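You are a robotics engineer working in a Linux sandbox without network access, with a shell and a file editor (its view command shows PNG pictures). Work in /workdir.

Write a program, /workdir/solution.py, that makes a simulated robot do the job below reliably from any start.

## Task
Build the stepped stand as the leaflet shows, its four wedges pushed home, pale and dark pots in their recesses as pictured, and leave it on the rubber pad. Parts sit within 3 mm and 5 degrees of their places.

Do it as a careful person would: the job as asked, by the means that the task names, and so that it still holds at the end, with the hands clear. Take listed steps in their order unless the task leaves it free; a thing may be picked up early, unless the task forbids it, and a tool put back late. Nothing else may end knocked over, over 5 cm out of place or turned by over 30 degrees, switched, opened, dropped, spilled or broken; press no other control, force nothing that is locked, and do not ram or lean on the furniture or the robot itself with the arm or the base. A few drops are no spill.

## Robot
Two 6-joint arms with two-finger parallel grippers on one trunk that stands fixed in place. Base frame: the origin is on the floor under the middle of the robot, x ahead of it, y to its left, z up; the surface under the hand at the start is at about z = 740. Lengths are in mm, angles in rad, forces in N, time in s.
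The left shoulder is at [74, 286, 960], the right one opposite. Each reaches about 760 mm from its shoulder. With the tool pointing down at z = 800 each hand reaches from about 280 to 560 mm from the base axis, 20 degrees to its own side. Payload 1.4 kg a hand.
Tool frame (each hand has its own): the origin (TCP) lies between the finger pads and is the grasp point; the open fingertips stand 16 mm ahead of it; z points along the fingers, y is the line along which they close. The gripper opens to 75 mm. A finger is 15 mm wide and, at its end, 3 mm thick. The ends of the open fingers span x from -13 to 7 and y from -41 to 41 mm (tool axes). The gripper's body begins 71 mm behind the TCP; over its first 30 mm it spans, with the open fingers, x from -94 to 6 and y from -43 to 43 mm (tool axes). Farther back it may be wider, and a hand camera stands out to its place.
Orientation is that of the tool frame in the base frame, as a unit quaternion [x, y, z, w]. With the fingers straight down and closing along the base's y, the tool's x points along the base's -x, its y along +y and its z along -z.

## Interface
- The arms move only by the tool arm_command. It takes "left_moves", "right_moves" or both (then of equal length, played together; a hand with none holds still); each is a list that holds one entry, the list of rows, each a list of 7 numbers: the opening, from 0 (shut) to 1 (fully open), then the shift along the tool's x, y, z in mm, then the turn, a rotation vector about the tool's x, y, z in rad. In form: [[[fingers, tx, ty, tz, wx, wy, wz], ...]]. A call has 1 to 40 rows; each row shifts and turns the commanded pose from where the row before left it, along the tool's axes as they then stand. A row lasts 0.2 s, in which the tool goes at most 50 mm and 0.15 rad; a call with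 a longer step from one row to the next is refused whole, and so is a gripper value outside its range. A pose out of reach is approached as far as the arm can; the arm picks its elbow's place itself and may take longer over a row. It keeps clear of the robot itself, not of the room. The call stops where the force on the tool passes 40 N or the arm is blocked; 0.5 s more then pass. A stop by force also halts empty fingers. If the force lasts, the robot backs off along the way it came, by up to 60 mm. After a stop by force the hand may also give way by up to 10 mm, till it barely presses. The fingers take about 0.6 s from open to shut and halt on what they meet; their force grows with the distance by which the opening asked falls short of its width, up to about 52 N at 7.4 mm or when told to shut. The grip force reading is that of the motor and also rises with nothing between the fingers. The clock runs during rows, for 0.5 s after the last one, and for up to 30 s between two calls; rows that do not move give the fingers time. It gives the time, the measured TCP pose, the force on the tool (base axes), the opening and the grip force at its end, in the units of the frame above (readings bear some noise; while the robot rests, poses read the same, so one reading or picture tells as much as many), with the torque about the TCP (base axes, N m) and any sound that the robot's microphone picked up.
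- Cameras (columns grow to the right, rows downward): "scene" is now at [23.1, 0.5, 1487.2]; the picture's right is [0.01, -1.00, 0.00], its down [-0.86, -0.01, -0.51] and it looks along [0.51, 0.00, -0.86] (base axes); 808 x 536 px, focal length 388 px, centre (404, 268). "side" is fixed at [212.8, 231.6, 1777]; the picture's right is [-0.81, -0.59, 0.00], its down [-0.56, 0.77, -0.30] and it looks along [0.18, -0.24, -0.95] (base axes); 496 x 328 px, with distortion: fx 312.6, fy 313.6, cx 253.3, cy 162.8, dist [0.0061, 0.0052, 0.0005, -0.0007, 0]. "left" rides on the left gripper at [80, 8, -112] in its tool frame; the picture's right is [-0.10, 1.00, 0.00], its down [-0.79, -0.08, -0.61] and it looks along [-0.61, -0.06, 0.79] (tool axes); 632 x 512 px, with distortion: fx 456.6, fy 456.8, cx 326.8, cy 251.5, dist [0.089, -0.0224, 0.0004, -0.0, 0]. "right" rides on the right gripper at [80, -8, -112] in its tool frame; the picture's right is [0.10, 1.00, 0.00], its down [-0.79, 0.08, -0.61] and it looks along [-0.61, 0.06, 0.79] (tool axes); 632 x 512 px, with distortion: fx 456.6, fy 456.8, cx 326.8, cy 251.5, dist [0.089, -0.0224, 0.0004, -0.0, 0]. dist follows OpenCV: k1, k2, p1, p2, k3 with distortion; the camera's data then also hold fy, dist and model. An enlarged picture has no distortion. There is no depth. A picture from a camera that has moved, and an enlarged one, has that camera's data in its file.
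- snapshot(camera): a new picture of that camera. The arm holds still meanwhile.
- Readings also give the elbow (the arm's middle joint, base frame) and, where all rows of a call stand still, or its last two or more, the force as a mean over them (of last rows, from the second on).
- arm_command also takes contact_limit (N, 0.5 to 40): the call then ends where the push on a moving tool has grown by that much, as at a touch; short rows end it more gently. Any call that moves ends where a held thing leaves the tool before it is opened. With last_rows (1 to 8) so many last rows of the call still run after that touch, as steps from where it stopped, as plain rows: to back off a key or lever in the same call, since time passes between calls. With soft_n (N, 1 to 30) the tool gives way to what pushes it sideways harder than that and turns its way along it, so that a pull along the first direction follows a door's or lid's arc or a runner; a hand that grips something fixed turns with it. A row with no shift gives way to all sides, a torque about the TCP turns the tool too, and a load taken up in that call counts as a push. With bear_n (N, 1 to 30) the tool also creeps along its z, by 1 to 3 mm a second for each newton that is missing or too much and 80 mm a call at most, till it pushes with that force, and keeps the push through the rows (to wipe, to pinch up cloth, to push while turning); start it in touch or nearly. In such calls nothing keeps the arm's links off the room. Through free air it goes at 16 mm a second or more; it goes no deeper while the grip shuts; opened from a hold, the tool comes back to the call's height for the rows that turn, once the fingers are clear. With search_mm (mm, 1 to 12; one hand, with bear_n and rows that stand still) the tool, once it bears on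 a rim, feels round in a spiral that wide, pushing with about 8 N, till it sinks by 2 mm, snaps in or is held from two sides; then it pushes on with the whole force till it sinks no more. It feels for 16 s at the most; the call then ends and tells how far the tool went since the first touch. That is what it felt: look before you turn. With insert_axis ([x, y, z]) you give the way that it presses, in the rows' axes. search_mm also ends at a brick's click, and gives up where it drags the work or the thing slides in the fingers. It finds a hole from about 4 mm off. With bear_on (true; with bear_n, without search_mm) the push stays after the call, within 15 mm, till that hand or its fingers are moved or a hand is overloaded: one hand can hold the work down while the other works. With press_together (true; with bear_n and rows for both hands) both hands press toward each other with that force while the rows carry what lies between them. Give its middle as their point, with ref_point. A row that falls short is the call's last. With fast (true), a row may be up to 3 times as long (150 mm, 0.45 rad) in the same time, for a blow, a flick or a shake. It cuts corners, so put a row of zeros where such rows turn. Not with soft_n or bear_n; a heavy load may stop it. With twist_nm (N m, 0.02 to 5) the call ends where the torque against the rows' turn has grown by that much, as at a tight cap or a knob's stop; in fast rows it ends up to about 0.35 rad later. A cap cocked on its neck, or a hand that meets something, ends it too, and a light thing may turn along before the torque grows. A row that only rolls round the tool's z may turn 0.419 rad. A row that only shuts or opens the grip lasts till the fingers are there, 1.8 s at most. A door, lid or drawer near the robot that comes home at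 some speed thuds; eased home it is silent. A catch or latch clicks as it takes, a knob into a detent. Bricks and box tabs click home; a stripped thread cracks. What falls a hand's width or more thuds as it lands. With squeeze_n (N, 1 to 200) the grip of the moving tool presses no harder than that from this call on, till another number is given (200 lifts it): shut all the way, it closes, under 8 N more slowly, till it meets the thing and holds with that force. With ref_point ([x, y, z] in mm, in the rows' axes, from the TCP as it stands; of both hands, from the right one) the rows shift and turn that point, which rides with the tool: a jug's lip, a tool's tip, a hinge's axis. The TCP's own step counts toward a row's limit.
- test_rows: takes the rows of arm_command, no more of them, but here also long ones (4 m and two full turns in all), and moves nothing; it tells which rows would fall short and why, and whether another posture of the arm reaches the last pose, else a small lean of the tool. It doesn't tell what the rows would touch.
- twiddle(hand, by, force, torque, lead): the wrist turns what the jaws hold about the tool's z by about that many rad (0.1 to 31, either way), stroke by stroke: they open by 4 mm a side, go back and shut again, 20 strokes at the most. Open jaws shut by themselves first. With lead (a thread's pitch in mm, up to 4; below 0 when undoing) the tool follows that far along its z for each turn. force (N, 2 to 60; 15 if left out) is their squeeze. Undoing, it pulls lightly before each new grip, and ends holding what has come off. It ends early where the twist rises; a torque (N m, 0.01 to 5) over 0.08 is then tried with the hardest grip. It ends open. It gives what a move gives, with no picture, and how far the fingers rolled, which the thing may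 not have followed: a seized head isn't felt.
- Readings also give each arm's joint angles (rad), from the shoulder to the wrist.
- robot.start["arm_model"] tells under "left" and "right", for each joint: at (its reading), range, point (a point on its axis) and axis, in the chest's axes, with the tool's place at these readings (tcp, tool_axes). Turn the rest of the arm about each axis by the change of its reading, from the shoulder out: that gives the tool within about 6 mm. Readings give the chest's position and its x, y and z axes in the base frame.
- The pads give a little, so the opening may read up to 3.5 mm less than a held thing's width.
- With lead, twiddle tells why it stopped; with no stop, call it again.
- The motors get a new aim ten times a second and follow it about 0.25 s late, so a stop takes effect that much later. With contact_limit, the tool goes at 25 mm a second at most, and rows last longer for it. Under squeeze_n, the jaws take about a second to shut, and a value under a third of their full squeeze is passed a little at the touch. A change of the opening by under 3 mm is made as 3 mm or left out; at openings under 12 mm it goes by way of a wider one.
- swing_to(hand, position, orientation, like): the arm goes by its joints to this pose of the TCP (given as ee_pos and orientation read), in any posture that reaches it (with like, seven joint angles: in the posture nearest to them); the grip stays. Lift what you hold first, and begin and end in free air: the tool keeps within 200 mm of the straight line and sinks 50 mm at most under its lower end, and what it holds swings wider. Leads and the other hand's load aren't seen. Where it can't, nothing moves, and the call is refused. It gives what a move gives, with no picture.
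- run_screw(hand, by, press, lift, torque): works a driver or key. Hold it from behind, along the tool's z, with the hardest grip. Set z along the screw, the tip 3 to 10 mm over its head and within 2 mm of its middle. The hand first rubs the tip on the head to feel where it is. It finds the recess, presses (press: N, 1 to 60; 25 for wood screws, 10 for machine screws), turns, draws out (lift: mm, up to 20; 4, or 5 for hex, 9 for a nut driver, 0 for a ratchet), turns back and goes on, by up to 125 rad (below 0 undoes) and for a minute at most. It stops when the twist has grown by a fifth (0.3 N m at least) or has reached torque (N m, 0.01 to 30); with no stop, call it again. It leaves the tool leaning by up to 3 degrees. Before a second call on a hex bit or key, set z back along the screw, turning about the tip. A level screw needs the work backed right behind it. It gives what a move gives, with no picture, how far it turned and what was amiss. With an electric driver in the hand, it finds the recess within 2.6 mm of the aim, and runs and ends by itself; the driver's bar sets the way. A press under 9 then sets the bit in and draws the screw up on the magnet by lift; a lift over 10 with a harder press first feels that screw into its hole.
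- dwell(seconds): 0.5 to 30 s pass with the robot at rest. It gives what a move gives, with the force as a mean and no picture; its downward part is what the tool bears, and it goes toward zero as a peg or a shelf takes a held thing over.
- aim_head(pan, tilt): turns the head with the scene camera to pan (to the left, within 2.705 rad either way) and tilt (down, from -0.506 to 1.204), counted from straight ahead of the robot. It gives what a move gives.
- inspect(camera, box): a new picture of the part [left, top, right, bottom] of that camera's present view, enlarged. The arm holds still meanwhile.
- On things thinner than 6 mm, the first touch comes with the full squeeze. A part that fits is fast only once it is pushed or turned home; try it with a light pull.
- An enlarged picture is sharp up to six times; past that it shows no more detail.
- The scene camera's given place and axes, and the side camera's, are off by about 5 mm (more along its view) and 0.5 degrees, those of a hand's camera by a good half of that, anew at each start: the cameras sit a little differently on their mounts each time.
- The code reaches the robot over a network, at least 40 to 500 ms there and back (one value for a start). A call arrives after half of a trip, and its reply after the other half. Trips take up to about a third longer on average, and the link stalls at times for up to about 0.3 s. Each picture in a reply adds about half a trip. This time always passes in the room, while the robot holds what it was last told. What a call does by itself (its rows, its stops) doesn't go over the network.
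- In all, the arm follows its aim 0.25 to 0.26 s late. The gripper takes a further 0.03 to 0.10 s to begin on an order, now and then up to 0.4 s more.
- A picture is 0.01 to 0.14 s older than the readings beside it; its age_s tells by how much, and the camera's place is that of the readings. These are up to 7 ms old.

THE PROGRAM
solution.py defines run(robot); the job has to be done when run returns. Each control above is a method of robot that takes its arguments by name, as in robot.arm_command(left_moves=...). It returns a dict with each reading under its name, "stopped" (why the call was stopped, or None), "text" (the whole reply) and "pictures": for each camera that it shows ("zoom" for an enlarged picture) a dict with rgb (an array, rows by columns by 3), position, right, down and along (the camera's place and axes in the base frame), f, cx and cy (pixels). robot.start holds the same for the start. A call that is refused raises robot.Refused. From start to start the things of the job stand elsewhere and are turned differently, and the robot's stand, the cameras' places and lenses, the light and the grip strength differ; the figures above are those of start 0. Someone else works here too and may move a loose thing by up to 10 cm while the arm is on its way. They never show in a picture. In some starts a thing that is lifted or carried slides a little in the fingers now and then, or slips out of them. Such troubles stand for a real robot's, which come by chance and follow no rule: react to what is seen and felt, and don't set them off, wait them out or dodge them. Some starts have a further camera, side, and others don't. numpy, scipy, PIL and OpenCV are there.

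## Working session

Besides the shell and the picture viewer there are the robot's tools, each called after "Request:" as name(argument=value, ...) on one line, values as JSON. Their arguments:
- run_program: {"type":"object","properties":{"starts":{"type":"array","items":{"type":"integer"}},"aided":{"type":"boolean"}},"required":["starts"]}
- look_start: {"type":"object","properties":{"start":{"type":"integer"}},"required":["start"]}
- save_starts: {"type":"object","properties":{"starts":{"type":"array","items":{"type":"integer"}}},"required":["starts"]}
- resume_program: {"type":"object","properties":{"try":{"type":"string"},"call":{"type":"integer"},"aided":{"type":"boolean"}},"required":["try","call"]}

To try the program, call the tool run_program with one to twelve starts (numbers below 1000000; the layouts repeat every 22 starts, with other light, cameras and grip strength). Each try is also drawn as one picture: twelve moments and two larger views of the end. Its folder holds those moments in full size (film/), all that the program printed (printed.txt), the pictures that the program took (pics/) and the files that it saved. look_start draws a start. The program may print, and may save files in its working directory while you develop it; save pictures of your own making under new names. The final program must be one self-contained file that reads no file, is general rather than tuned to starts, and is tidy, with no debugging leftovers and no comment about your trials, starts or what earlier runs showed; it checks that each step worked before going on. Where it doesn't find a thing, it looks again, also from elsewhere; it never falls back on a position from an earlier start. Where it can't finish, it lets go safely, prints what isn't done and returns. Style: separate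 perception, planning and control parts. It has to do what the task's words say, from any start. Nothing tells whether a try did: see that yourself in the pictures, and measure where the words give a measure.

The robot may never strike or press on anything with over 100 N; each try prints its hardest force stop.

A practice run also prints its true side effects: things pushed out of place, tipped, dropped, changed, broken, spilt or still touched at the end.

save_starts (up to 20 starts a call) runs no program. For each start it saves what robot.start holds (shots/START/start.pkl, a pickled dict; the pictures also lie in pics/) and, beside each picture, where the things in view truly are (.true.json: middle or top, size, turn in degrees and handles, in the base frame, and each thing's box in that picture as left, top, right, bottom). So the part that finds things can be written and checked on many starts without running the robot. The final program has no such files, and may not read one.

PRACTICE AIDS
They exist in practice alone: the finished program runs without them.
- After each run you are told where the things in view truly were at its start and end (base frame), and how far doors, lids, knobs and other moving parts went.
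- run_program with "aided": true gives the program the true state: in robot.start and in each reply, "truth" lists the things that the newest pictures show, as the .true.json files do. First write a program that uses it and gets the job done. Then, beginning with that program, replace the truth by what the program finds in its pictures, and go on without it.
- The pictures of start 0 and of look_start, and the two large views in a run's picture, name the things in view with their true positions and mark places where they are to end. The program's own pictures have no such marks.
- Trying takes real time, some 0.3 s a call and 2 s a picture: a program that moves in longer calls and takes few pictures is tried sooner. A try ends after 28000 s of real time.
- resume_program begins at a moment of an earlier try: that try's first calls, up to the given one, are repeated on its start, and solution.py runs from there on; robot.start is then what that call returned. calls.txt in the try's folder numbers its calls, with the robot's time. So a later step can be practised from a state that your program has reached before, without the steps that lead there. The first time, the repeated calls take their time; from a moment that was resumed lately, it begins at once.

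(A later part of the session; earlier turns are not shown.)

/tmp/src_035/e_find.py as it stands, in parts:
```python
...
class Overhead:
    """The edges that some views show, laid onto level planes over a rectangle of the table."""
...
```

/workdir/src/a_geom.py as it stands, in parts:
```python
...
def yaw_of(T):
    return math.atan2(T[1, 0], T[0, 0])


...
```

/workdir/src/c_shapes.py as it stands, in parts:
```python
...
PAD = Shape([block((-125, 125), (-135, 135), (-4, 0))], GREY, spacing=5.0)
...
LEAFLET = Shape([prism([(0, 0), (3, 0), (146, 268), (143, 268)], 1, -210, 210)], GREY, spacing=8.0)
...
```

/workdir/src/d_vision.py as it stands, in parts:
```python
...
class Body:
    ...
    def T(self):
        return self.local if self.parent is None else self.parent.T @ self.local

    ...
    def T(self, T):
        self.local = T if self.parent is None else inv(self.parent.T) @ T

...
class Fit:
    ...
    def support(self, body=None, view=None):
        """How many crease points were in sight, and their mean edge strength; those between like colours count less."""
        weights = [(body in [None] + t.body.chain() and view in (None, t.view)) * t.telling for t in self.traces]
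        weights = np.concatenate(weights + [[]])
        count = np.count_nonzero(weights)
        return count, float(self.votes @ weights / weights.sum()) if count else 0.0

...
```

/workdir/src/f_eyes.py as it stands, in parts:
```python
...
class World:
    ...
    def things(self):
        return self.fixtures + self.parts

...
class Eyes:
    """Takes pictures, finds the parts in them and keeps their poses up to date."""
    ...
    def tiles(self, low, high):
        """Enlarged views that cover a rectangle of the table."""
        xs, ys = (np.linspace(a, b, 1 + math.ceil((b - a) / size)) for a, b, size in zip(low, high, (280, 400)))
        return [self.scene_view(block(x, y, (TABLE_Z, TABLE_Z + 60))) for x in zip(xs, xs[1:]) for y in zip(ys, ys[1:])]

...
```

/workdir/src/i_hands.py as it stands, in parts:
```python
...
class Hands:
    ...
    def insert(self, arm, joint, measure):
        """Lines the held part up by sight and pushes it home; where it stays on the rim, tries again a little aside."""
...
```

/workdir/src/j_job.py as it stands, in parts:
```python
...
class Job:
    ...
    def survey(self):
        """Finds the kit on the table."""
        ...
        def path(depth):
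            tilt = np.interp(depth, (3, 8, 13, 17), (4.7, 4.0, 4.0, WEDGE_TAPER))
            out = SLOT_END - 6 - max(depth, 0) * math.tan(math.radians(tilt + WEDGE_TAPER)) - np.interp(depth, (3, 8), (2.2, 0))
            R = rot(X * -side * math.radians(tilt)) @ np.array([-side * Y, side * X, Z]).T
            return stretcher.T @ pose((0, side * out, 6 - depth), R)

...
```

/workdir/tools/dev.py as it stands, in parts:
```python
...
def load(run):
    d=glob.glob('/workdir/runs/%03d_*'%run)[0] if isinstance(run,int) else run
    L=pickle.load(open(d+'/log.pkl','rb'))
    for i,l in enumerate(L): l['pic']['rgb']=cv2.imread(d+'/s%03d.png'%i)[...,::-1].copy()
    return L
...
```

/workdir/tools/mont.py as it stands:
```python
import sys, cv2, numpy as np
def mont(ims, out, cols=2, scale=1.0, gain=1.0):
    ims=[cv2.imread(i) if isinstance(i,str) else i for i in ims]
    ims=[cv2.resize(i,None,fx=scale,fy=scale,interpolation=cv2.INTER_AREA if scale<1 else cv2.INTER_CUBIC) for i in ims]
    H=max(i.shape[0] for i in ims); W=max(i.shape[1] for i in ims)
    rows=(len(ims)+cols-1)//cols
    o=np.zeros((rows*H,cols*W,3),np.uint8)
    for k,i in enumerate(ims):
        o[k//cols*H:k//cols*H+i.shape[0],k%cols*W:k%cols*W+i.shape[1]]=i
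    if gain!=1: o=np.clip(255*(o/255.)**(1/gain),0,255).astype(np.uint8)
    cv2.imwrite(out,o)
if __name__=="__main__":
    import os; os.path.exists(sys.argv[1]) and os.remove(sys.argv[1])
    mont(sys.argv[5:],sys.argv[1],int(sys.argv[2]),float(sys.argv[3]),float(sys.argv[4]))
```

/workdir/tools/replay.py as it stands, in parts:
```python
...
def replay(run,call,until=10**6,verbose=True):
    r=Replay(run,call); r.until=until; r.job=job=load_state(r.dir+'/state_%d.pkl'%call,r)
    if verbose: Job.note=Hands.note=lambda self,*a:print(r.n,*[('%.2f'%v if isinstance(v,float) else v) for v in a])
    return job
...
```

```bash
cd /workdir && cat src/c_shapes.py; cat exp/debug.py exp/state.py; cat tools/replay.py
```

```text
# ---------------------------------------------------------------- the kit and the robot as solids

FACES = np.array([(0, 3, 2, 1), (4, 5, 6, 7), (0, 1, 5, 4), (1, 2, 6, 5), (2, 3, 7, 6), (3, 0, 4, 7)])
RIDGES = [(i, (i + 1) % 4) for i in range(4)] + [(4 + i, 4 + (i + 1) % 4) for i in range(4)] \
    + [(i, i + 4) for i in range(4)]
RED_WOOD, WOOD, GREY, DARK, GREEN, DEEP_GREEN = 2, 1, 0, -0.01, -1, -2


def prism(quad, axis, low, high):
    """A four-cornered outline drawn out along an axis."""
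    return np.array([np.insert(np.asarray(c, float), axis, level) for level in (low, high) for c in quad])


def block(x, y, z):
    return prism([(x[0], y[0]), (x[1], y[0]), (x[1], y[1]), (x[0], y[1])], 2, *z)


def loft(*levels):
    """Solids between rectangles (x range, y range, z) stacked along z."""
    rings = [block(x, y, (z, z))[:4] for x, y, z in levels]
    return [np.vstack(pair) for pair in zip(rings, rings[1:])]


def mirrored(solids, axis):
    flip = np.where(np.arange(3) == axis, -1.0, 1.0)
    return list(solids) + [s * flip for s in solids]


def planes_of(solids):
    quads = solids[:, FACES]
    normals = np.cross(quads[:, :, 2] - quads[:, :, 0], quads[:, :, 3] - quads[:, :, 1])
    normals /= np.linalg.norm(normals, axis=-1, keepdims=True)
    middles = quads.mean(2)
    normals *= np.sign(((middles - solids.mean(1)[:, None]) * normals).sum(-1))[..., None]
    return normals, (normals * middles).sum(-1)


class Shape:
    """A union of convex six-sided solids."""

    def __init__(self, solids, tint=WOOD, spacing=4.0, hull=None, folds=1):
        self.solids = np.array(solids, float)
        self.symmetries = [pose(R=rot(Z * 2 * math.pi * k / folds)) for k in range(folds)]
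        self.normals, self.offsets = planes_of(self.solids)
        self.tint, self.spacing = tint, spacing
        corners = self.solids.reshape(-1, 3)
        self.low, self.high = corners.min(0), corners.max(0)
        self.middle = (self.low + self.high) / 2
        self.corners = block(*zip(self.low, self.high))
        self.hull = hull or self

    def heft(self):
        """The weight in N, if it is of light wood, and where that acts."""
        volumes = np.array([ConvexHull(solid).volume for solid in self.solids])
        return 5e-6 * volumes.sum(), volumes @ self.solids.mean(1) / volumes.sum()

    def distance(self, points):
        """A lower bound of the distance from the shape; below 0 inside."""
        heights = points @ self.normals.reshape(-1, 3).T - self.offsets.ravel()
        return heights.reshape(len(points), -1, 6).max(2).min(1)

    def pierce(self, origin, rays):
        """How far along each ray it first meets the shape, and the normal there."""
        slope = (rays @ self.normals.reshape(-1, 3).T).reshape(len(rays), -1, 6)
        slope = np.where(np.abs(slope) < 1e-9, 1e-9, slope)
        t = (self.offsets - self.normals @ origin) / slope
        entries = np.where(slope < 0, t, -np.inf)
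        entry, leave = entries.max(2), np.where(slope > 0, t, np.inf).min(2)
        entry = np.where((entry <= leave) & (entry > 0), entry, np.inf)
        rows, solid = np.arange(len(rays)), entry.argmin(1)
        return entry[rows, solid], self.normals[solid, entries[rows, solid].argmax(1)]

    def _ridge_points(self, spacing, ends):
        points, tangents = [], []
        for solid in self.solids:
            for i, j in RIDGES:
                run = solid[j] - solid[i]
                n = max(1, round(np.linalg.norm(run) / spacing))
                s = np.linspace(0, 1, n + 1) if ends else (np.arange(n) + 0.5) / n
                points.append(solid[i] + s[:, None] * run)
                tangents.append(np.tile(unit(run), (len(s), 1)))
        return np.vstack(points), np.vstack(tangents)

    def edges(self):
        """Points on the creases of the surface, with the creases' directions."""
        points, tangents = self._ridge_points(self.spacing, ends=False)
        u = np.cross(tangents, (0.37, 0.59, 0.72))
        u /= np.linalg.norm(u, axis=1, keepdims=True)
        v = np.cross(tangents, u)
        inside = np.mean([self.distance(points + 0.1 * (math.cos(a) * u + math.sin(a) * v)) < 1e-6
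                          for a in np.linspace(0, 2 * math.pi, 24, endpoint=False)], axis=0)
        crease = np.flatnonzero((np.abs(inside - 0.5) > 0.1) & (inside < 0.9))
        _, first = np.unique(np.round(points[crease], 1), axis=0, return_index=True)
        return points[crease[first]], tangents[crease[first]]

    def outline(self):
        """Points along all ridges, for clearance tests."""
        points, _ = self._ridge_points(9.0, ends=True)
        _, first = np.unique(np.round(points / 3), axis=0, return_index=True)
        return points[first]


TABLE_Z, PAD_Z = 740.0, 744.0
BOARD_Y = 86.0
STEP_X, STEP_Z = (-74.5, -12.5, 49.5), (58.0, 90.0, 122.0)
MORTISE_X, MORTISE_Z = (-64.5, 59.5), 28.0
POST_X, SLOT_Z = 93.0, 183.0
TENON_END, TENON, DROOP = 124.0, 44.0, 5.7
RECESS_Y, RECESS_Z = 40.0, 6.0
NOTCH_DEPTH = 10.0
PALE_SIDE = (1, -1, 1)
WEDGE_TAPER, WEDGE_HOME, SLOT_END = 5.7, 18.5, 107.7


def board_shape():
    def slab(x, z):
        return block(x, (-6, 6), z)

    a, b = MORTISE_X
    low, high = MORTISE_Z - 7, MORTISE_Z + 7.3
    solids = [slab((-105.5, 105.5), (0, low)), slab((-105.5, 105.5), (high, STEP_Z[0]))]
    solids += [slab(x, (low, high)) for x in ((-105.5, a - 10.8), (a + 10.8, b - 10.8), (b + 10.8, 105.5))]
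    solids += [slab((STEP_X[i] - 31, 105.5), STEP_Z[i - 1:i + 1]) for i in (1, 2)]
    for x, z in zip(STEP_X, STEP_Z):
        solids += loft(*(((x - half, x + half), (-6, 6), z + up) for half, up in ((10, 0), (10, 8), (8, 10))))
    solids += [slab((80.5, 105.5), (STEP_Z[2], SLOT_Z))]
    prong = loft(*(((half, 12.5), (-6, 6), z) for half, z in ((3.8, SLOT_Z), (3.8, 202), (5.2, 205))))
    solids += [s + (POST_X, 0, 0) for s in mirrored(prong, 0)]
    return Shape(solids)


def stretcher_shape():
    z = (-6, 6)
    end = [block((-10, 10), (80, 91), z), block((-10, 10), (SLOT_END, 121), z),
           prism([(-10, 121), (10, 121), (7, TENON_END), (-7, TENON_END)], 2, *z)]
    end += mirrored([block((4.2, 10), (91, SLOT_END), z)], 0)
    return Shape([block((-16, 16), (-80, 80), z)] + mirrored(end, 1), spacing=3.0, folds=2)


def shelf_shape():
    x, z = (-29, 29), (0, 10)
    half = [block(x, (60, BOARD_Y - 6.8), z), block(x, (BOARD_Y + 6.8, 108), z), block((-20, 20), (20, 60), (0, RECESS_Z))]
    half += mirrored([block((20, 29), (20, 60), z), block((10.8, 29), (BOARD_Y - 6.8, BOARD_Y + 6.8), z)], 0)
    return Shape([block(x, (-20, 20), z)] + mirrored(half, 1), folds=2)


def sign_shape():
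    x, z = (-3, 3), (0, NOTCH_DEPTH)
    return Shape([block(x, (-108, 108), (NOTCH_DEPTH, 45.3)), block(x, (7 - BOARD_Y, BOARD_Y - 7), z)]
                 + mirrored([block(x, (BOARD_Y + 7, 108), z)], 1), DEEP_GREEN)


def pot_shape():
    def half(z):
        return 18 + 6 * z / 55

    def panel(low, high):
        """A piece of one wall between two levels (y range, z)."""
        return loft(*(((half(z) - 4, half(z)), y, z) for y, z in (low, high)))

    rim = 50.0
    wall = panel(((-half(0), half(0)), 0), ((-half(rim), half(rim)), rim))
    wall += mirrored(panel(((half(rim) - 10, half(rim)), rim), ((half(55) - 4, half(55)), 55)), 1)
    solids = [s @ rot(Z * k * math.pi / 2).T for k in range(4) for s in wall]
    solids.append(block((-17, 17), (-17, 17), (0, 4)))
    return Shape(solids, spacing=3.0, hull=Shape(loft(*(((-half(z), half(z)),) * 2 + (z,) for z in (0, 55)))), folds=4)


BOARD, STRETCHER, SHELF, SIGN, POT = board_shape(), stretcher_shape(), shelf_shape(), sign_shape(), pot_shape()
WEDGE = Shape(loft(((-6, 6), (-3.5, 3.5), 0), ((-10, 10), (-3.5, 3.5), 40)), RED_WOOD, 1.5, folds=2)
LOOSE = STRETCHER, SHELF, POT
PAD = Shape([block((-125, 125), (-135, 135), (-4, 0))], GREY, spacing=5.0)
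TABLE = Shape([block((-170, 520), (-450, 1200), (-40, -4))], GREEN)
RACK = Shape([block((-80, 80.5), y, (0, z)) for y, z in (((-44, 44), 5), ((-44, -32.8), 20), ((-19.2, 19.2), 20), ((32.8, 44), 20))])
WEDGE_HOLDER = Shape([block((-18, 18), (-66, 66), (0, 18))])
SIGN_RIB = Shape([block((-16, -3.8), (-50, 50), (0, 16.7))])
SIGN_HOLDER = Shape([block((-16, 16), (-50, 50), (0, 5))] + mirrored(SIGN_RIB.solids, 0))
LEAFLET = Shape([prism([(0, 0), (3, 0), (146, 268), (143, 268)], 1, -210, 210)], GREY, spacing=8.0)


def finger_shape(side):
    levels = ((-7.2, 2.4, 16), (-9.9, 3.2, 13), (-18.2, 4.8, 4), (-24.5, 6.3, -6), (-31.3, 10, -18), (-47.3, 19.4, -40),
              (-97, 30, -59), (-97, 30, -70))
    shape = Shape(np.array(loft(*(((back, 5), (0.48, outer), z) for back, outer, z in levels))) * (1, side, 1), DARK, 1.0)
    points, tangents = shape.edges
    shape.edges = points[points[:, 2] > -30], tangents[points[:, 2] > -30]
    return shape


def palm_shape(side):
    """The gripper's body with its motor and the camera on its stalk."""
    lens = block((-12, 12), (-12, 12), (-32, 2)) @ rot(Y * -0.655).T + (80, 8 * side, -112)
    return Shape([block((-97, 6), (-45, 45), (-92, -60)), block((-75, -13), (-31, 31), (-200, -92)),
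                  block((-13, 80), (-14, 14), (-134, -118)), lens], GREY)


def link_solids(kinematics):
    """The upper arm, the forearm and the wrist link, each with its pose in the model's posture."""
    joints = [*kinematics.points[1:4], apply(kinematics.home, kinematics.wrist_in_tool)]
    widths = (((-36, 36), (-36, 36), 42), ((-95, 36), (-40, 36), 39), ((-72, 36), (-72, 32), 36))
    solids = []
    for a, b, (near, far, half) in zip(joints, joints[1:], widths):
        side, along = kinematics.axes[1], unit(b - a)
        shape = Shape(loft((near, (-half, half), -36), (far, (2 - half, half - 2), np.linalg.norm(b - a) + 33)), GREY)
        solids.append((shape, pose(a, np.array([np.cross(side, along), side, along]).T)))
    return solids


FINGERS = finger_shape(1), finger_shape(-1)


# ======== development harness ========
import time, traceback, pickle
np.set_printoptions(precision=1, suppress=True, linewidth=200)
_log = open("log.txt", "w"); _n = dict(call=0, fit=0, t=0.0)
def LOG(*a):
    _log.write("[%d %.0fs] " % (_n["call"], _n["t"]) + " ".join(("%.2f" % v if isinstance(v, float) else str(v)) for v in a) + "\n"); _log.flush()
def P6(T): return "%s %s" % (T[:3, 3], np.degrees(rotvec(T)))
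Job.note = Hands.note = lambda self, *a: LOG("NOTE", *a)
_moves, _aims, _truths = [], {}, []
_goal = {}
_play = Arm.play
def play(self, poses, *a):
    _goal[self.side] = poses[-1]
    return _play(self, poses, *a)
Arm.play = play
_send = Arm._send
def send(self, aims, **k):
    _aims[self.side] = [self.kin.inverse(T) for T in aims]
    return _send(self, aims, **k)
Arm._send = send
_replies = open("replies.pkl", "wb")
def _record(name, r):
    r = {k: v for k, v in r.items() if k != "truth"}
    r["pictures"] = {k: {a: b for a, b in p.items() if a != "rgb"} for k, p in r.get("pictures", {}).items()}
    pickle.dump((_n["call"], name, r), _replies); _replies.flush()
_call = Rig.call
def call(self, name, **kw):
    r = _call(self, name, **kw); _n["call"] += 1; _n["t"] = r["t"]; _record(name, r)
    extra = [l for l in r["text"].split("\n") if l and not l.startswith(("t:", "left_", "right_", "chest", "head", "left joints", "right joints"))]
    if name == "arm_command":
        for a in self.arms:
            if a.side + "_moves" in kw:
                _moves.append(dict(side=a.side, q=a.q, held=a.held and a.held.name, aims=_aims.get(a.side), n=_n["call"], F=a.force, goal=a.side in _goal and a.posture(_goal[a.side]), lead=a.lead, sense=a.sense, miss=a.side in _goal and gap(a.tool.T, _goal[a.side])[0]))
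                LOG(" ", a.side[0], len(kw[a.side + "_moves"][0]), "at", a.tool.T[:3, 3], "miss", (gap(a.tool.T, _goal[a.side])[0] if a.side in _goal else ""), "F", a.force, "o", a.opening, *extra)
    else: LOG(name, *extra)
    return r
Rig.call = call
_pic = Rig.picture
def picture(self, camera, box=None):
    _n["call"] += 1
    r = self.robot.snapshot(camera=camera) if box is None else self.robot.inspect(camera=camera, box=box)
    _record(camera, r); _n["truth"] = r.get("truth"); _truths.append((_n["call"], _n["t"], camera, _n["truth"], {a.side: (a.tool.T, a.held and a.held.name) for a in self.arms}))
    return next(iter(r["pictures"].values()))
def TRUE(word):
    t = _n.get("truth") or []
    t = t.get("things", t) if isinstance(t, dict) else t
    return " ".join("%s yaw %s tilt %s z %s;" % (x.get("centre"), x.get("yaw"), x.get("tilt"), x.get("foot_top_z")) for x in t if word in x["name"]) if isinstance(t, list) else str(t)[:300]
Rig.picture = picture
def _draw(fit, view):
    im = np.clip(255 * (view.rgb[..., ::-1] / 255.) ** (1 / 1.3), 0, 255).astype(np.uint8).copy(); k = 0
    for t in fit.traces:
        v = fit.votes[k:k + len(t)]; k += len(t)
        if t.view is not view: continue
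        for p, s in zip(view.project(t.body.at(t.local))[0], v):
            c = (0, 255, 0) if s > 0.5 else (0, 255, 255) if s > 0.2 else (0, 0, 255)
            cv2.circle(im, tuple(int(x) for x in np.rint(p * 16)), 14, c, -1, cv2.LINE_AA, 4)
    return im
_solve = Fit.solve
def solve(self):
    t0 = time.process_time(); _solve(self); _n["fit"] += 1; self.number = _n["fit"]
    LOG("  fit %d %.1fs" % (_n["fit"], time.process_time() - t0), " ".join("%d/%.2f" % self.support(view=v) for v in self.views[:3]), "|",
        "; ".join("%s %d/%.2f d%s %s" % (b.name, *self.support(b), d[:3], np.degrees(d[3:])) for b, d in list(zip(self.free, self.state.reshape(-1, 6)))[:4]))
    if len(self.views) <= 3 and self.traces:
        for i, v in enumerate(self.views): cv2.imwrite("f%03d_%d.jpg" % (_n["fit"], i), _draw(self, v), [cv2.IMWRITE_JPEG_QUALITY, 88])
    return self
Fit.solve = solve
_SAVE = ('attempt',)
def _trace(cls, name):
    f = getattr(cls, name)
    def g(self, *a, **k):
        t0 = time.process_time()
        LOG(">", name, *[getattr(v, "name", getattr(v, "side", "")) for v in a])
        if cls is Job and name in _SAVE:
            save_state(self, "state_%d.pkl" % _n["call"]); LOG("STATE", a[0].__name__, *a[1:], "step", self.done)
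        r = f(self, *a, **k)
        if name == "choose": LOG("  chose", r and (r.point, "lean %.0f" % np.degrees(np.arccos(-r.T[2, 2])), "merit %.1f" % r.merit), "%.1fs" % (time.process_time() - t0))
        if name == "route": LOG("  route", [np.round(T[:3, 3]).tolist() for T in r], "%.1fs" % (time.process_time() - t0))
        return r
    g.__name__ = name; setattr(cls, name, g)
for _c, _names in ((Job, [n for n, f in vars(Job).items() if callable(f) and not isinstance(f, staticmethod) and n not in ("note", "__init__", "bridge", "end_joints", "wedge_joints", "slacken", "loose", "steps", "around", "room_at", "tenon_ends", "make_way")]), (Hands, ("choose", "take", "let_go")), (Planner, ("route",))):
    for _m in _names: _trace(_c, _m)
_Job_init = Job.__init__
def _init(self, robot):
    _Job_init(self, robot); _n["job"] = self
Job.__init__ = _init
_run = run
def run(robot):
    try: _run(robot)
    except BaseException:
        LOG('\n'.join(l for l in traceback.format_exc().split('\n') if l.strip(' ~^') and ' in g' not in l and 'f(self, *a' not in l)); print(_n["call"], "step", _n["job"].done, traceback.format_exc().strip().split('\n')[-1][-120:])
    save_state(_n["job"], "state_%d.pkl" % _n["call"]); _n["job"].rig.picture("scene")
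    for b in _n["job"].world.things(): LOG("END", b.name, P6(b.T))
    pickle.dump(_moves, open("moves.pkl", "wb")); pickle.dump(_truths, open("truths.pkl", "wb"))
    LOG("cpu %.0f" % time.process_time())
_wary = Eyes.wary_fit
def wary(self, *a):
    r = _wary(self, *a); LOG("  took", "calm" if r.number < _n["fit"] else "WIDE", r.number); return r
Eyes.wary_fit = wary
_looks = []
_learn = Calibration.learn
def learn(self, seen, doubt):
    _looks.append(dict(n=_n["call"], side="left" if self.kin.base[1] > 0 else "right", q=self.q, read=self.read, seen=seen, doubt=doubt, prior=self.true_pose(), before=self.tool_doubt(), play=self.play,
                       F=[a.force for a in _n["job"].rig.arms if a.calibration is self][0], held=[a.held and a.held.name for a in _n["job"].rig.arms if a.calibration is self][0]))
    pickle.dump(_looks, open("looks.pkl", "wb"))
    return _learn(self, seen, doubt)
Calibration.learn = learn


import pickle
def _known(): return {id(v): k for k, v in globals().items() if isinstance(v, Shape) or (isinstance(v, type) and v.__module__ == Job.__module__)} | {id(f): "FINGERS[%d]" % i for i, f in enumerate(FINGERS)}
def save_state(job, path):
    names = _known() | {id(job.rig.robot): "robot"}
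    class P(pickle.Pickler):
        def persistent_id(self, o): return names.get(id(o))
    with open(path, "wb") as f: P(f).dump(job)
def load_state(path, robot=None):
    class U(pickle.Unpickler):
        def persistent_load(self, n): return robot if n == "robot" else eval(n)
    with open(path, "rb") as f: return U(f).load()
"""Feeds a run's recorded replies to the present code, from one of its saved states on."""
from dev import *
import os
class End(Exception): pass
class Replay:
    def __init__(s, run, call):
        s.dir='/workdir/runs/'+run; s.log=[]
        with open(s.dir+'/replies.pkl','rb') as f:
            while f.peek(1): s.log.append(pickle.load(f))
        files=sorted((p for p in glob.glob(s.dir+'/pics/*.png') if not os.path.basename(p).startswith('000')),key=lambda p:int(os.path.basename(p).split('_')[0]))
        for (n,name,r),p in zip([l for l in s.log if l[2]['pictures']][::-1],files[::-1]): r['file']=p
        s.log=[l for l in s.log if l[0]>call]; s.n=call; s.job=None; s.until=10**6
    def next(s,name):
        while s.log and s.log[0][0]<=s.until:
            if name=='arm_command' and s.log[0][1]!=name and s.last: return s.last
            s.n,kind,r=s.log.pop(0)
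            if not r['pictures']: s.last=r
            if kind==name:
                for p in r['pictures'].values(): p['rgb']=cv2.imread(r['file'])[...,::-1].copy()
                return r
            if not r['pictures']:
                for a in s.job.rig.arms: a.take_in(r)
        raise End()
    last=None
    def arm_command(s,**k): return s.next('arm_command')
    def aim_head(s,**k): return s.next('aim_head')
    def snapshot(s,camera): return s.next(camera)
    def inspect(s,camera,box): return s.next(camera)
TRUE=lambda w:''
def replay(run,call,until=10**6,verbose=True):
    r=Replay(run,call); r.until=until; r.job=job=load_state(r.dir+'/state_%d.pkl'%call,r)
    if verbose: Job.note=Hands.note=lambda self,*a:print(r.n,*[('%.2f'%v if isinstance(v,float) else v) for v in a])
    return job
def say(fit): print('  '+' '.join('%d/%.2f'%fit.support(view=v) for v in fit.views[:3]),'|','; '.join('%s %d/%.2f d%s %s'%(b.name,*fit.support(b),d[:3],np.degrees(d[3:])) for b,d in list(zip(fit.free,fit.state.reshape(-1,6)))[:3]))
np.set_printoptions(precision=1)
```

```bash
cd /workdir && cat src/d_vision.py
```

```text
# ---------------------------------------------------------------- perception: fitting solids to pictures

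def spread(shift, turn):
    """Covariance of a pose from standard deviations in mm and degrees along its own axes."""
    return np.diag(np.concatenate([np.broadcast_to(shift, 3), np.radians(np.broadcast_to(turn, 3))]).astype(float) ** 2)


def hinged(doubt, point):
    """The same covariance with its turns taken about a point of the body."""
    lever = np.block([[np.eye(3), skew(point)], [np.zeros((3, 3)), np.eye(3)]])
    return lever @ doubt @ lever.T


class Body:
    """A rigid thing. Its pose is held relative to what carries it. Two covariances along its own axes tell how well
    that pose is known (doubt) and how far it goes off if the thing is disturbed (surprise)."""

    def __init__(self, name, shape, local, parent=None, doubt=None):
        self.name, self.shape, self.local, self.parent = name, shape, local, parent
        self.doubt = spread(0.1, 0.02) if doubt is None else doubt
        self.surprise = np.zeros((6, 6))

    @property
    def T(self):
        return self.local if self.parent is None else self.parent.T @ self.local

    @T.setter
    def T(self, T):
        self.local = T if self.parent is None else inv(self.parent.T) @ T

    def attach(self, parent):
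        T, self.parent = self.T, parent
        self.T = T

    def chain(self):
        return [self] + (self.parent.chain() if self.parent else [])

    def at(self, point):
        return apply(self.T, point)


class View:
    """One picture with its lens; the camera is a body."""

    def __init__(self, picture, camera):
        self.camera = camera
        self.rgb = np.asarray(picture["rgb"])
        self.size = np.array(self.rgb.shape[1::-1])
        self.focal = np.array([picture["f"], picture.get("fy", picture["f"])], float)
        self.centre = np.array([picture["cx"], picture["cy"]], float) - 0.5
        self.dist = np.array(picture.get("dist", np.zeros(5)), float)
        self.tones = np.log(cv2.GaussianBlur(self.rgb.astype(np.float32), (0, 0), 0.9) + 12)

    def project(self, points):
        """Pixels of points in the room, and their depths."""
        q = apply(inv(self.camera.T), points)
        depth = np.maximum(q[..., 2], 1e-3)
        x, y = np.clip(q[..., 0] / depth, -2, 2), np.clip(q[..., 1] / depth, -2, 2)
        k1, k2, p1, p2, k3 = self.dist
        r2 = np.minimum(x * x + y * y, 1.5)
        gain = 1 + r2 * (k1 + r2 * (k2 + r2 * k3))
        bent = np.stack([x * gain + 2 * p1 * x * y + p2 * (r2 + 2 * x * x),
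                         y * gain + 2 * p2 * x * y + p1 * (r2 + 2 * y * y)], -1)
        return bent * self.focal + self.centre, q[..., 2]

    def shows(self, points, margin=4):
        pixels, depth = self.project(points)
        return (depth > 20) & (pixels > margin).all(-1) & (pixels < self.size - 1 - margin).all(-1)

    def sample(self, image, pixels):
        pixels = pixels.astype(np.float32)
        return cv2.remap(image, pixels[..., 0], pixels[..., 1], cv2.INTER_LINEAR, borderMode=cv2.BORDER_REPLICATE)


def first_hits(origin, targets, bodies):
    """For rays through the targets: the distance to the first body met, its index and the normal there."""
    rays = targets - origin
    rays /= np.linalg.norm(rays, axis=1, keepdims=True)
    nearest, which, normals = np.full(len(rays), np.inf), np.full(len(rays), -1), np.zeros_like(rays)
    for index, body in enumerate(bodies):
        T, shape = body.T, body.shape
        start, local = apply(inv(T), origin), rays @ T[:3, :3]
        with np.errstate(divide="ignore", invalid="ignore"):
            a, b = (shape.low - start) / local, (shape.high - start) / local
        entry, leave = np.minimum(a, b).max(1), np.maximum(a, b).min(1)
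        near = np.flatnonzero((entry <= leave) & (leave > 0) & (entry < nearest))
        if len(near):
            t, n = shape.pierce(start, local[near])
            closer = t < nearest[near]
            near = near[closer]
            nearest[near], which[near], normals[near] = t[closer], index, n[closer] @ T[:3, :3].T
    return nearest, which, normals


class Trace:
    """The creases of one body that one view should show, and the edges that the picture has across them."""

    def __init__(self, view, body, room, screens):
        self.view, self.body = view, body
        local, tangents = body.shape.edges
        T, eye = body.T, view.camera.T[:3, 3]
        points, tangents = apply(T, local), tangents @ T[:3, :3].T
        keep = np.flatnonzero(view.shows(points, margin=6))
        if len(keep):
            reach = np.linalg.norm(points[keep] - eye, axis=1)
            keep = keep[first_hits(eye, points[keep], room + screens)[0] > reach - 0.5]
        points, tangents = points[keep], tangents[keep]
        sight = points - eye
        reach = np.linalg.norm(sight, axis=1, keepdims=True)
        across = np.cross(sight / reach, tangents)
        lie = np.linalg.norm(across, axis=1, keepdims=True)
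        pixel = across / np.maximum(lie, 1e-6) * reach / view.focal[0]
        good = lie[:, 0] > 0.15
        self.warmer = self.brighter = self.telling = np.zeros(0)
        if len(keep):
            sides = [first_hits(eye, points + k * pixel, room) for k in (-2.8, -0.3, 0.3, 2.8)]
            for (_, b0, n0), (_, b1, n1) in (sides[:2], sides[2:]):
                good &= (b0 == b1) & (np.linalg.norm(n0 - n1, axis=1) < 0.3)
            (d0, b0, n0), (d1, b1, n1) = sides[1:3]
            tints = np.array([b.shape.tint for b in room] + [np.nan])
            contrast = np.nan_to_num(np.sign(tints[b1] - tints[b0]))
            self.warmer = contrast * (np.minimum(tints[b0], tints[b1]) < WOOD)
            self.telling = np.where(contrast == 0, 0.3, 1.0)
            rise = n1[:, 2] - n0[:, 2]
            self.brighter = np.where((tints[b0] == tints[b1]) & (np.abs(rise) > 0.5), np.sign(rise), 0)
            if body.shape.tint == DARK:
                self.brighter = np.where(tints[b0] == DARK, 1, 0) - (tints[b1] == DARK)
                good &= self.brighter != 0
            good &= (tints[b0] != tints[b1]) | (np.linalg.norm(n0 - n1, axis=1) > 0.4)
        self.local = local[keep][good]
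        self.warmer, self.brighter, self.telling = self.warmer[good], self.brighter[good], self.telling[good]
        points, tangents, pixel = points[good], tangents[good], pixel[good]
        self.start = view.project(points)[0]
        along = view.project(points + 0.1 * tangents)[0] - self.start
        self.along = along / np.linalg.norm(along, axis=1, keepdims=True)
        self.normal = self.along[:, ::-1] * (1, -1)
        self.normal *= np.sign(((view.project(points + pixel)[0] - self.start) * self.normal).sum(1))[:, None]

    def __len__(self):
        return len(self.local)

    def linearise(self, free):
        """Each point's present offset along its normal, and how that changes with the free bodies' poses."""
        points = self.body.at(self.local)
        pixels = self.view.project(points)[0]
        pull = np.stack([((self.view.project(points + 0.05 * e)[0] - pixels) * self.normal).sum(1)
                         for e in np.eye(3)], 1) / 0.05
        J = np.zeros((len(points), 6 * len(free)))
        for i, body in enumerate(free):
            sign = (body in self.body.chain()) - (body in self.view.camera.chain())
            if sign:
                T = body.T
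                J[:, 6 * i:6 * i + 6] = sign * np.hstack([pull @ T[:3, :3], np.cross(points - T[:3, 3], pull) @ T[:3, :3]])
        return ((pixels - self.start) * self.normal).sum(1), J

    def scan(self, radius):
        """Edge strength (0 to 1) along each normal, kept at its peaks only, and the peaks' exact places."""
        steps = np.arange(-radius - 2, radius + 3)
        line = self.start[:, None] + steps[None, :, None] * self.normal[:, None]
        tones = np.mean([self.view.sample(self.view.tones, line + k * self.along[:, None]) for k in (-2, 0, 2)], 0)
        slope = (tones[:, 2:] - tones[:, :-2]) / 2
        light, warmth = slope.mean(2), slope[..., 0] - 0.7 * slope[..., 1] - 0.3 * slope[..., 2]
        size = np.sqrt(light ** 2 + 4 * warmth ** 2)
        before, here, after = size[:, :-2], size[:, 1:-1], size[:, 2:]
        peak = (here >= before) & (here > after)
        place = steps[2:-2] + np.where(peak, 0.5 * (before - after) / np.minimum(before - 2 * here + after, -1e-9), 0)
        wrong = (warmth[:, 1:-1] * self.warmer[:, None] < -0.002) | (light[:, 1:-1] * self.brighter[:, None] < 0)
        strength = here ** 2 / (here ** 2 + 0.03 ** 2)
        return np.where(peak, strength * np.where(wrong, 0.25, 1.0), 0), place


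class Fit:
    """Moves the free bodies, within their doubts, until the creases of the seen ones lie on the pictures' edges."""

    def __init__(self, views, seen, free, room, screens=()):
        self.views, self.seen, self.free = views, seen, free
        self.room, self.screens = list(room), list(screens)
        self.origins = [b.local.copy() for b in free]
        self.prior = block_diag(*(b.doubt for b in free))
        self.state = np.zeros(6 * len(free))
        self.posterior = self.prior
        self.traces = []

    def _set(self, state):
        self.state = state
        for body, origin, d in zip(self.free, self.origins, state.reshape(-1, 6)):
            body.local = origin @ pose(d[:3], rot(d[3:]))

    def _gather(self, radius=None):
        traces = (Trace(v, b, self.room, self.screens) for v in self.views for b in self.seen)
        self.traces = [t for t in traces if len(t) >= 4]
        if not self.traces:
            return False
        self.J = np.vstack([t.linearise(self.free)[1] for t in self.traces])
        self.unsure = np.sqrt(((self.J @ self.prior) * self.J).sum(1))
        self.radius = radius or int(np.clip(3 * np.percentile(self.unsure, 90) + 4, 6, 90))
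        self.strength, self.place = (np.vstack(a) for a in zip(*(t.scan(self.radius) for t in self.traces)))
        self.share = np.concatenate([np.full(len(t), min(1.0, math.sqrt(40 / len(t)))) for t in self.traces])
        return True

    def _match(self, offset, width):
        """The best edge near each point: how far off it is and how much it counts."""
        miss = self.place - offset[:, None]
        vote = self.strength * np.exp(-0.5 * (miss / width) ** 2)
        rows, best = np.arange(len(miss)), vote.argmax(1)
        return miss[rows, best], vote[rows, best]

    def _descend(self, step, widths):
        stiffness = np.linalg.inv(self.prior)
        for width in widths:
            miss, vote = self._match(self.J @ step, width)
            weighted = self.J.T * (vote * self.share / max(0.8, 0.7 * width) ** 2)
            posterior = np.linalg.inv(weighted @ self.J + stiffness)
            step = step + posterior @ (weighted @ miss - stiffness @ (self.state + step))
        total = self.state + step
        score = self._match(self.J @ step, 1.2)[1] @ self.share - 0.5 * total @ stiffness @ total
        return score, step, posterior

    def _guesses(self, count):
        """The most promising of many random poses drawn from the prior."""
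        rng = np.random.default_rng(0)
        rows = rng.permutation(len(self.J))[:400]
        J, root = self.J[rows], np.linalg.cholesky(self.prior)
        scale = max(1.5, 0.22 * np.median(self.unsure))
        draws = rng.standard_normal((count, len(root))) * rng.uniform(0.5, 1.4, (count, 1))
        for shrink in (1.0, 0.5):
            width = max(1.5, scale * shrink)
            span = np.arange(-self.radius, self.radius + 1)
            soft = np.max([np.roll(self.strength[rows], k, 1) * math.exp(-0.5 * (k / width) ** 2)
                           for k in range(-int(2 * width), int(2 * width) + 1)], 0)
            soft -= soft.mean(1, keepdims=True)
            columns = np.rint(draws @ (J @ root).T).astype(int) + self.radius
            gain = soft[np.arange(len(rows)), np.clip(columns, 0, len(span) - 1)] * ((columns >= 0) & (columns < len(span)))
            order = np.argsort(0.5 * (draws ** 2).sum(1) - gain @ self.share[rows])
            best = draws[order[:12]]
            draws = np.vstack([best, np.repeat(best, count // 24, 0)
                               + 0.22 * rng.standard_normal((count // 24 * 12, len(root)))])
        return best[:8] @ root.T, width

    def solve(self):
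        if not self._gather():
            return self
        starts, width = [np.zeros_like(self.state)], 2.0
        if np.percentile(self.unsure, 80) > 2:
            guesses, width = self._guesses(3000)
            starts += list(guesses)
        widths = list(np.geomspace(1.5 * width, 1.2, 7))
        self._set(self.state + max((self._descend(s, widths) for s in starts), key=lambda r: r[0])[1])
        for widths in ((2.0, 1.6, 1.3, 1.0, 1.0), (1.2, 1.0, 0.9, 0.9)):
            if self._gather(radius=6):
                _, step, self.posterior = self._descend(np.zeros_like(self.state), widths)
                self._set(self.state + step)
                self.votes = self._match(self.J @ step, 1.2)[1]
        return self

    def support(self, body=None, view=None):
        """How many crease points were in sight, and their mean edge strength; those between like colours count less."""
        weights = [(body in [None] + t.body.chain() and view in (None, t.view)) * t.telling for t in self.traces]
        weights = np.concatenate(weights + [[]])
        count = np.count_nonzero(weights)
        return count, float(self.votes @ weights / weights.sum()) if count else 0.0

    def keep(self):
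        for i, body in enumerate(self.free):
            body.doubt = self.posterior[6 * i:6 * i + 6, 6 * i:6 * i + 6] + spread(0.03, 0.01)

    def undo(self):
        self.found = self.state
        self._set(np.zeros_like(self.state))

    def redo(self):
        self._set(self.found)
```

```bash
cd /workdir && cat tools/dev.py; ls runs/044_start37 | grep -v '^f[0-9]' ; ls runs/044_start37/pics | grep png | head -60 | tr '\n' ' '; ls shots | tr '\n' ' '; ls tools exp
```

```text
import glob, pickle, time, json, sys
for _f in sorted(glob.glob('/workdir/src/*.py')): exec(compile(open(_f).read(), _f, 'exec'))
from mont import mont
np.set_printoptions(precision=2, suppress=True, linewidth=200)
def camT(p):
    R=np.array([p['right'],p['down'],p['along']]).T
    u,_,vt=np.linalg.svd(R); return pose(p['position'],u@vt)
def load(run):
    d=glob.glob('/workdir/runs/%03d_*'%run)[0] if isinstance(run,int) else run
    L=pickle.load(open(d+'/log.pkl','rb'))
    for i,l in enumerate(L): l['pic']['rgb']=cv2.imread(d+'/s%03d.png'%i)[...,::-1].copy()
    return L
def draw(fit, view, scale=1.0, gain=1.3):
    im=np.clip(255*(view.rgb[...,::-1]/255.)**(1/gain),0,255).astype(np.uint8)
    im=cv2.resize(im,None,fx=scale,fy=scale,interpolation=cv2.INTER_CUBIC); k=0
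    for t in fit.traces:
        v=fit.votes[k:k+len(t)]; k+=len(t)
        if t.view is not view: continue
        for p,s in zip(view.project(t.body.at(t.local))[0],v):
            c=(0,255,0) if s>0.5 else (0,255,255) if s>0.2 else (0,0,255)
            cv2.circle(im,tuple(np.rint(((p+.5)*scale-.5)*16).astype(int)),16,c,-1,cv2.LINE_AA,4)
    return im
def show(b):
    T=b.T; return '%s %s %s'%(b.name,np.round(T[:3,3],2),np.round(np.degrees(rotvec(T)),2))
exec(open('/workdir/exp/state.py').read())
def P6(T): return '%s %s' % (T[:3, 3], np.degrees(rotvec(T)))
calls.txt
film
film.png
log.txt
looks.pkl
moves.pkl
pics
printed.txt
replies.pkl
solution.py
state_0.pkl
state_25.pkl
state_351.pkl
truths.pkl
000_left.png 000_right.png 000_scene.png 000_side.png 007_scene.png 011_left.png 013_left.png 015_left.png 020_right.png 023_right.png 025_right.png 029_scene.png 030_zoom.png 031_zoom.png 032_zoom.png 033_zoom.png 034_zoom.png 035_zoom.png 036_zoom.png 039_zoom.png 040_zoom.png 041_zoom.png 042_zoom.png 043_zoom.png 044_zoom.png 045_right.png 047_right.png 049_zoom.png 050_zoom.png 052_zoom.png 053_zoom.png 054_zoom.png 055_zoom.png 056_right.png 057_right.png 061_zoom.png 062_zoom.png 063_zoom.png 064_zoom.png 065_zoom.png 066_zoom.png 067_left.png 069_left.png 071_zoom.png 072_zoom.png 074_zoom.png 075_zoom.png 076_zoom.png 077_zoom.png 078_left.png 079_left.png 083_zoom.png 084_zoom.png 085_zoom.png 086_zoom.png 087_zoom.png 088_zoom.png 089_left.png 091_left.png 093_zoom.png 0 1 10 11 12 13 14 15 16 17 18 19 2 3 4 5 6 7 8 9 exp:
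debug.py
e1.py
e2.py
e3.py
e4.py
e5.py
e6.py
e7.py
e8.py
lib0.py
state.py

tools:
T4.npy
b1.py
b2.py
b3.py
b4.py
b5.py
build.sh
bundle.py
cam7.pkl
crop.py
dev.py
dry.py
ed.py
fake.py
flex.py
innov.py
ins.py
k1.py
k2.py
layouts.pkl
m1.py
m2.py
m3.py
mont.py
notes.sh
p1.py
p2.py
p3.py
p4.py
p5.py
p6.py
py
qs.py
rect.py
replay.py
resume.sh
scene.py
scene7.py
score.py
sg1.py
sg2.py
span.sh
t1.py
t2.py
t3.py
t4.py
t5.py
t6.py
t7.py
t9.py
tour.pkl
tr.py
u1.py
u2.py
u3.py
u4.py
u5.py
u6.py
u7.py
v1.py
v2.py
w1.py
w2.py
```

```bash
cd /workdir && cat > /tmp/a.py <<'E'
import sys; sys.path.insert(0,'/workdir/tools')
E
python3 - <<'E'
import sys; sys.path.insert(0,'/workdir/tools')
import cv2, numpy as np
ims=[cv2.imread('/workdir/runs/044_start%d/pics/029_scene.png'%s) for s in (37,)]
cv2.imwrite('/tmp/m.png',cv2.resize(ims[0],None,fx=1.5,fy=1.5,interpolation=cv2.INTER_CUBIC))
E
ls runs/044_start23/pics | grep png | head -20 | tr '\n' ' '; python3 - <<'E'
import pickle
for s in (23,37,47):
    t=pickle.load(open('/workdir/runs/044_start%d/truths.pkl'%s,'rb'))
    for c,_,cam,tr,_ in t:
        if cam=='scene' and tr and len(tr if isinstance(tr,list) else tr['things'])>18:
            tr=tr if isinstance(tr,list) else tr['things']
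            print(s,c,[(x['name'],x['centre'],x.get('yaw')) for x in tr if any(w in x['name'] for w in ('shelf','pad','pot','leaf'))]); break
E
```

```text
000_left.png 000_right.png 000_scene.png 000_side.png 008_scene.png 011_left.png 014_left.png 016_left.png 021_right.png 023_right.png 025_right.png 029_scene.png 030_zoom.png 031_zoom.png 032_zoom.png 033_zoom.png 034_zoom.png 035_zoom.png 036_zoom.png 039_zoom.png 
```

View /tmp/m.png

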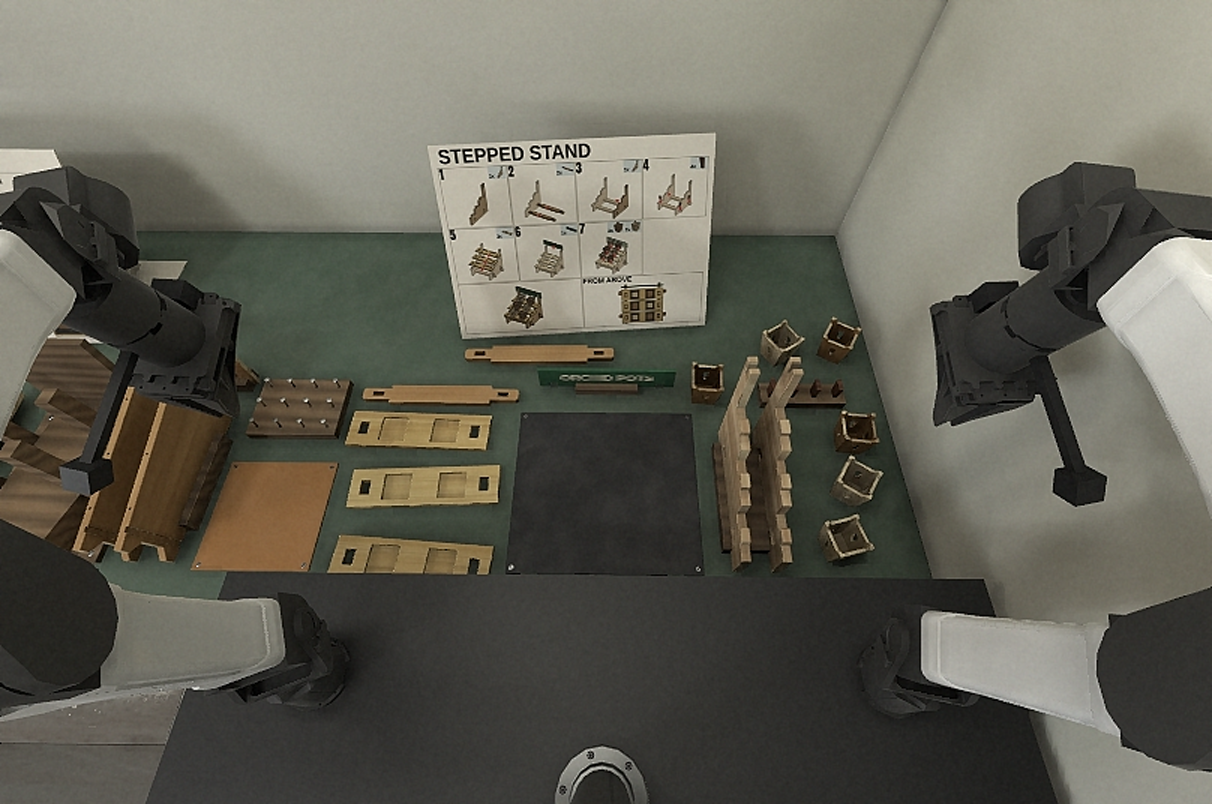

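```bash
cd /workdir/tools && cat > /tmp/sv.py <<'E'
import sys; sys.path.insert(0,'/workdir/tools')
from replay import *
run=sys.argv[1]; word=sys.argv[2]
call=sorted(int(p.split('_')[-1][:-4]) for p in glob.glob('/workdir/runs/%s/state_*.pkl'%run))[1]
job=replay(run,call)
_c=Overhead.candidates
def cand(self,shape,*a):
    r=_c(self,shape,*a)
    if shape is globals()[word]: print('cands',' '.join('%.2f@%.0f,%.0f,%.0f'%(s,T[0,3],T[1,3],np.degrees(yaw_of(T))) for s,T in r))
    return r
Overhead.candidates=cand
_f=Eyes.fit
def fit(self,views,seen,free):
    f=_f(self,views,seen,free)
    if len(seen)==1 and seen[0].shape is globals()[word]: print('  fit',seen[0].T[:2,3],'%d/%.2f'%f.support())
    return f
Eyes.fit=fit
class Stop(Exception): pass
def once(self,low,high):
    yield self.eyes.tiles(low,high)
Job.outlooks=once; Job.make_way=lambda s:None
try: job.survey()
except Trouble as t: print(t)
print([ (b.name,*np.round(b.T[:2,3])) for b in job.world.things() if b.shape in (globals()[word],LEAFLET,PAD)])
E
python3 /tmp/sv.py 044_start37 SHELF; python3 /tmp/sv.py 044_start47 SHELF; python3 /tmp/sv.py 044_start23 POT
```

```text
cands 0.75@313,265,2 0.75@403,289,-2 0.58@204,265,-4 0.43@402,243,-2 0.37@405,330,-2 0.36@312,306,2 0.34@313,217,2 0.33@255,292,-4 0.32@211,304,-8 0.31@282,-206,-90 0.30@505,111,0 0.30@402,195,-2 0.30@562,96,0 0.30@553,142,0 0.29@373,-378,78 0.29@210,216,-4 0.29@462,-161,84
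  fit [312.2 265.3] 360/0.87
  fit [403.8 289.4] 624/0.90
  fit [202.8 264.7] 361/0.56
  fit [205.7 303.8] 315/0.24
  fit [504.2 109.6] 377/0.27
  fit [561.4  97.1] 398/0.31
  fit [560.8 141.3] 346/0.36
not all of the kit is to be seen
[('pad', np.float64(314.0), np.float64(1.0)), ('leaflet', np.float64(602.0), np.float64(47.0)), ('shelf', np.float64(312.0), np.float64(265.0)), ('shelf', np.float64(404.0), np.float64(289.0))]
cands 0.77@304,169,-4 0.75@392,167,0 0.61@211,173,0 0.40@391,208,0 0.36@305,209,-4 0.36@391,119,0 0.34@301,121,-4 0.33@218,214,0 0.32@584,32,-2 0.32@340,245,-88 0.30@211,133,0 0.29@298,80,-4 0.29@332,-431,-80 0.28@584,79,-2 0.28@358,-463,26 0.28@631,-239,0 0.27@391,80,0
  fit [303.2 168.3] 334/0.91
  fit [391.4 167.1] 582/0.92
  fit [210.7 173.1] 311/0.54
  fit [219.9 211.8] 281/0.36
  fit [591.9  31.2] 514/0.31
  fit [217.4 132.4] 347/0.15
  fit [ 334.8 -433.8] 405/0.14
not all of the kit is to be seen
[('pad', np.float64(315.0), np.float64(-95.0)), ('leaflet', np.float64(618.0), np.float64(-82.0)), ('shelf', np.float64(303.0), np.float64(168.0)), ('shelf', np.float64(391.0), np.float64(167.0))]
cands 0.81@320,-436,30 0.80@287,-333,-15 0.78@658,-340,35 0.77@415,-420,5 0.76@580,-214,-45 0.51@466,303,0 0.46@293,288,-5 0.46@460,144,-5 0.45@469,260,0 0.44@371,284,0 0.44@280,126,-5 0.44@374,165,0 0.44@386,122,0 0.43@376,237,0 0.43@301,207,-5 0.43@461,185,0 0.42@287,165,-5 0.41@463,227,0 0.39@293,242,-5 0.39@547,111,5
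  fit [ 320.  -436.6] 170/0.90
  fit [ 287.5 -332.4] 203/0.90
  fit [ 657.8 -341.1] 155/0.87
  fit [ 414.3 -419.3] 242/0.87
  fit [ 579.4 -214.6] 436/0.90
not all of the kit is to be seen
[('pad', np.float64(409.0), np.float64(-48.0)), ('leaflet', np.float64(687.0), np.float64(-66.0)), ('pot', np.float64(320.0), np.float64(-437.0)), ('pot', np.float64(288.0), np.float64(-333.0)), ('pot', np.float64(657.0), np.float64(-341.0)), ('pot', np.float64(415.0), np.float64(-419.0)), ('pot', np.float64(579.0), np.float64(-215.0))]
```

```bash
cd /workdir && python3 - <<'E'
import cv2, numpy as np
im=cv2.imread('/workdir/runs/044_start23/pics/029_scene.png')[100:420,330:730]
cv2.imwrite('/tmp/m.png',cv2.resize(im,None,fx=2.2,fy=2.2,interpolation=cv2.INTER_CUBIC))
import pickle
t=pickle.load(open('/workdir/runs/044_start23/truths.pkl','rb'))
seen={}
for c,_,cam,tr,_ in t:
    if tr:
        for x in (tr if isinstance(tr,list) else tr['things']):
            if any(w in x['name'] for w in ('pot','pad','leaf')): seen[(x['name'],tuple(np.round(x['centre'],-1)))]=(x['centre'],x.get('yaw'))
for k,v in seen.items(): print(k[0],v)
E
```

```text
Traceback (most recent call last):
  File "<stdin>", line 10, in <module>
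KeyError: 'centre'
```

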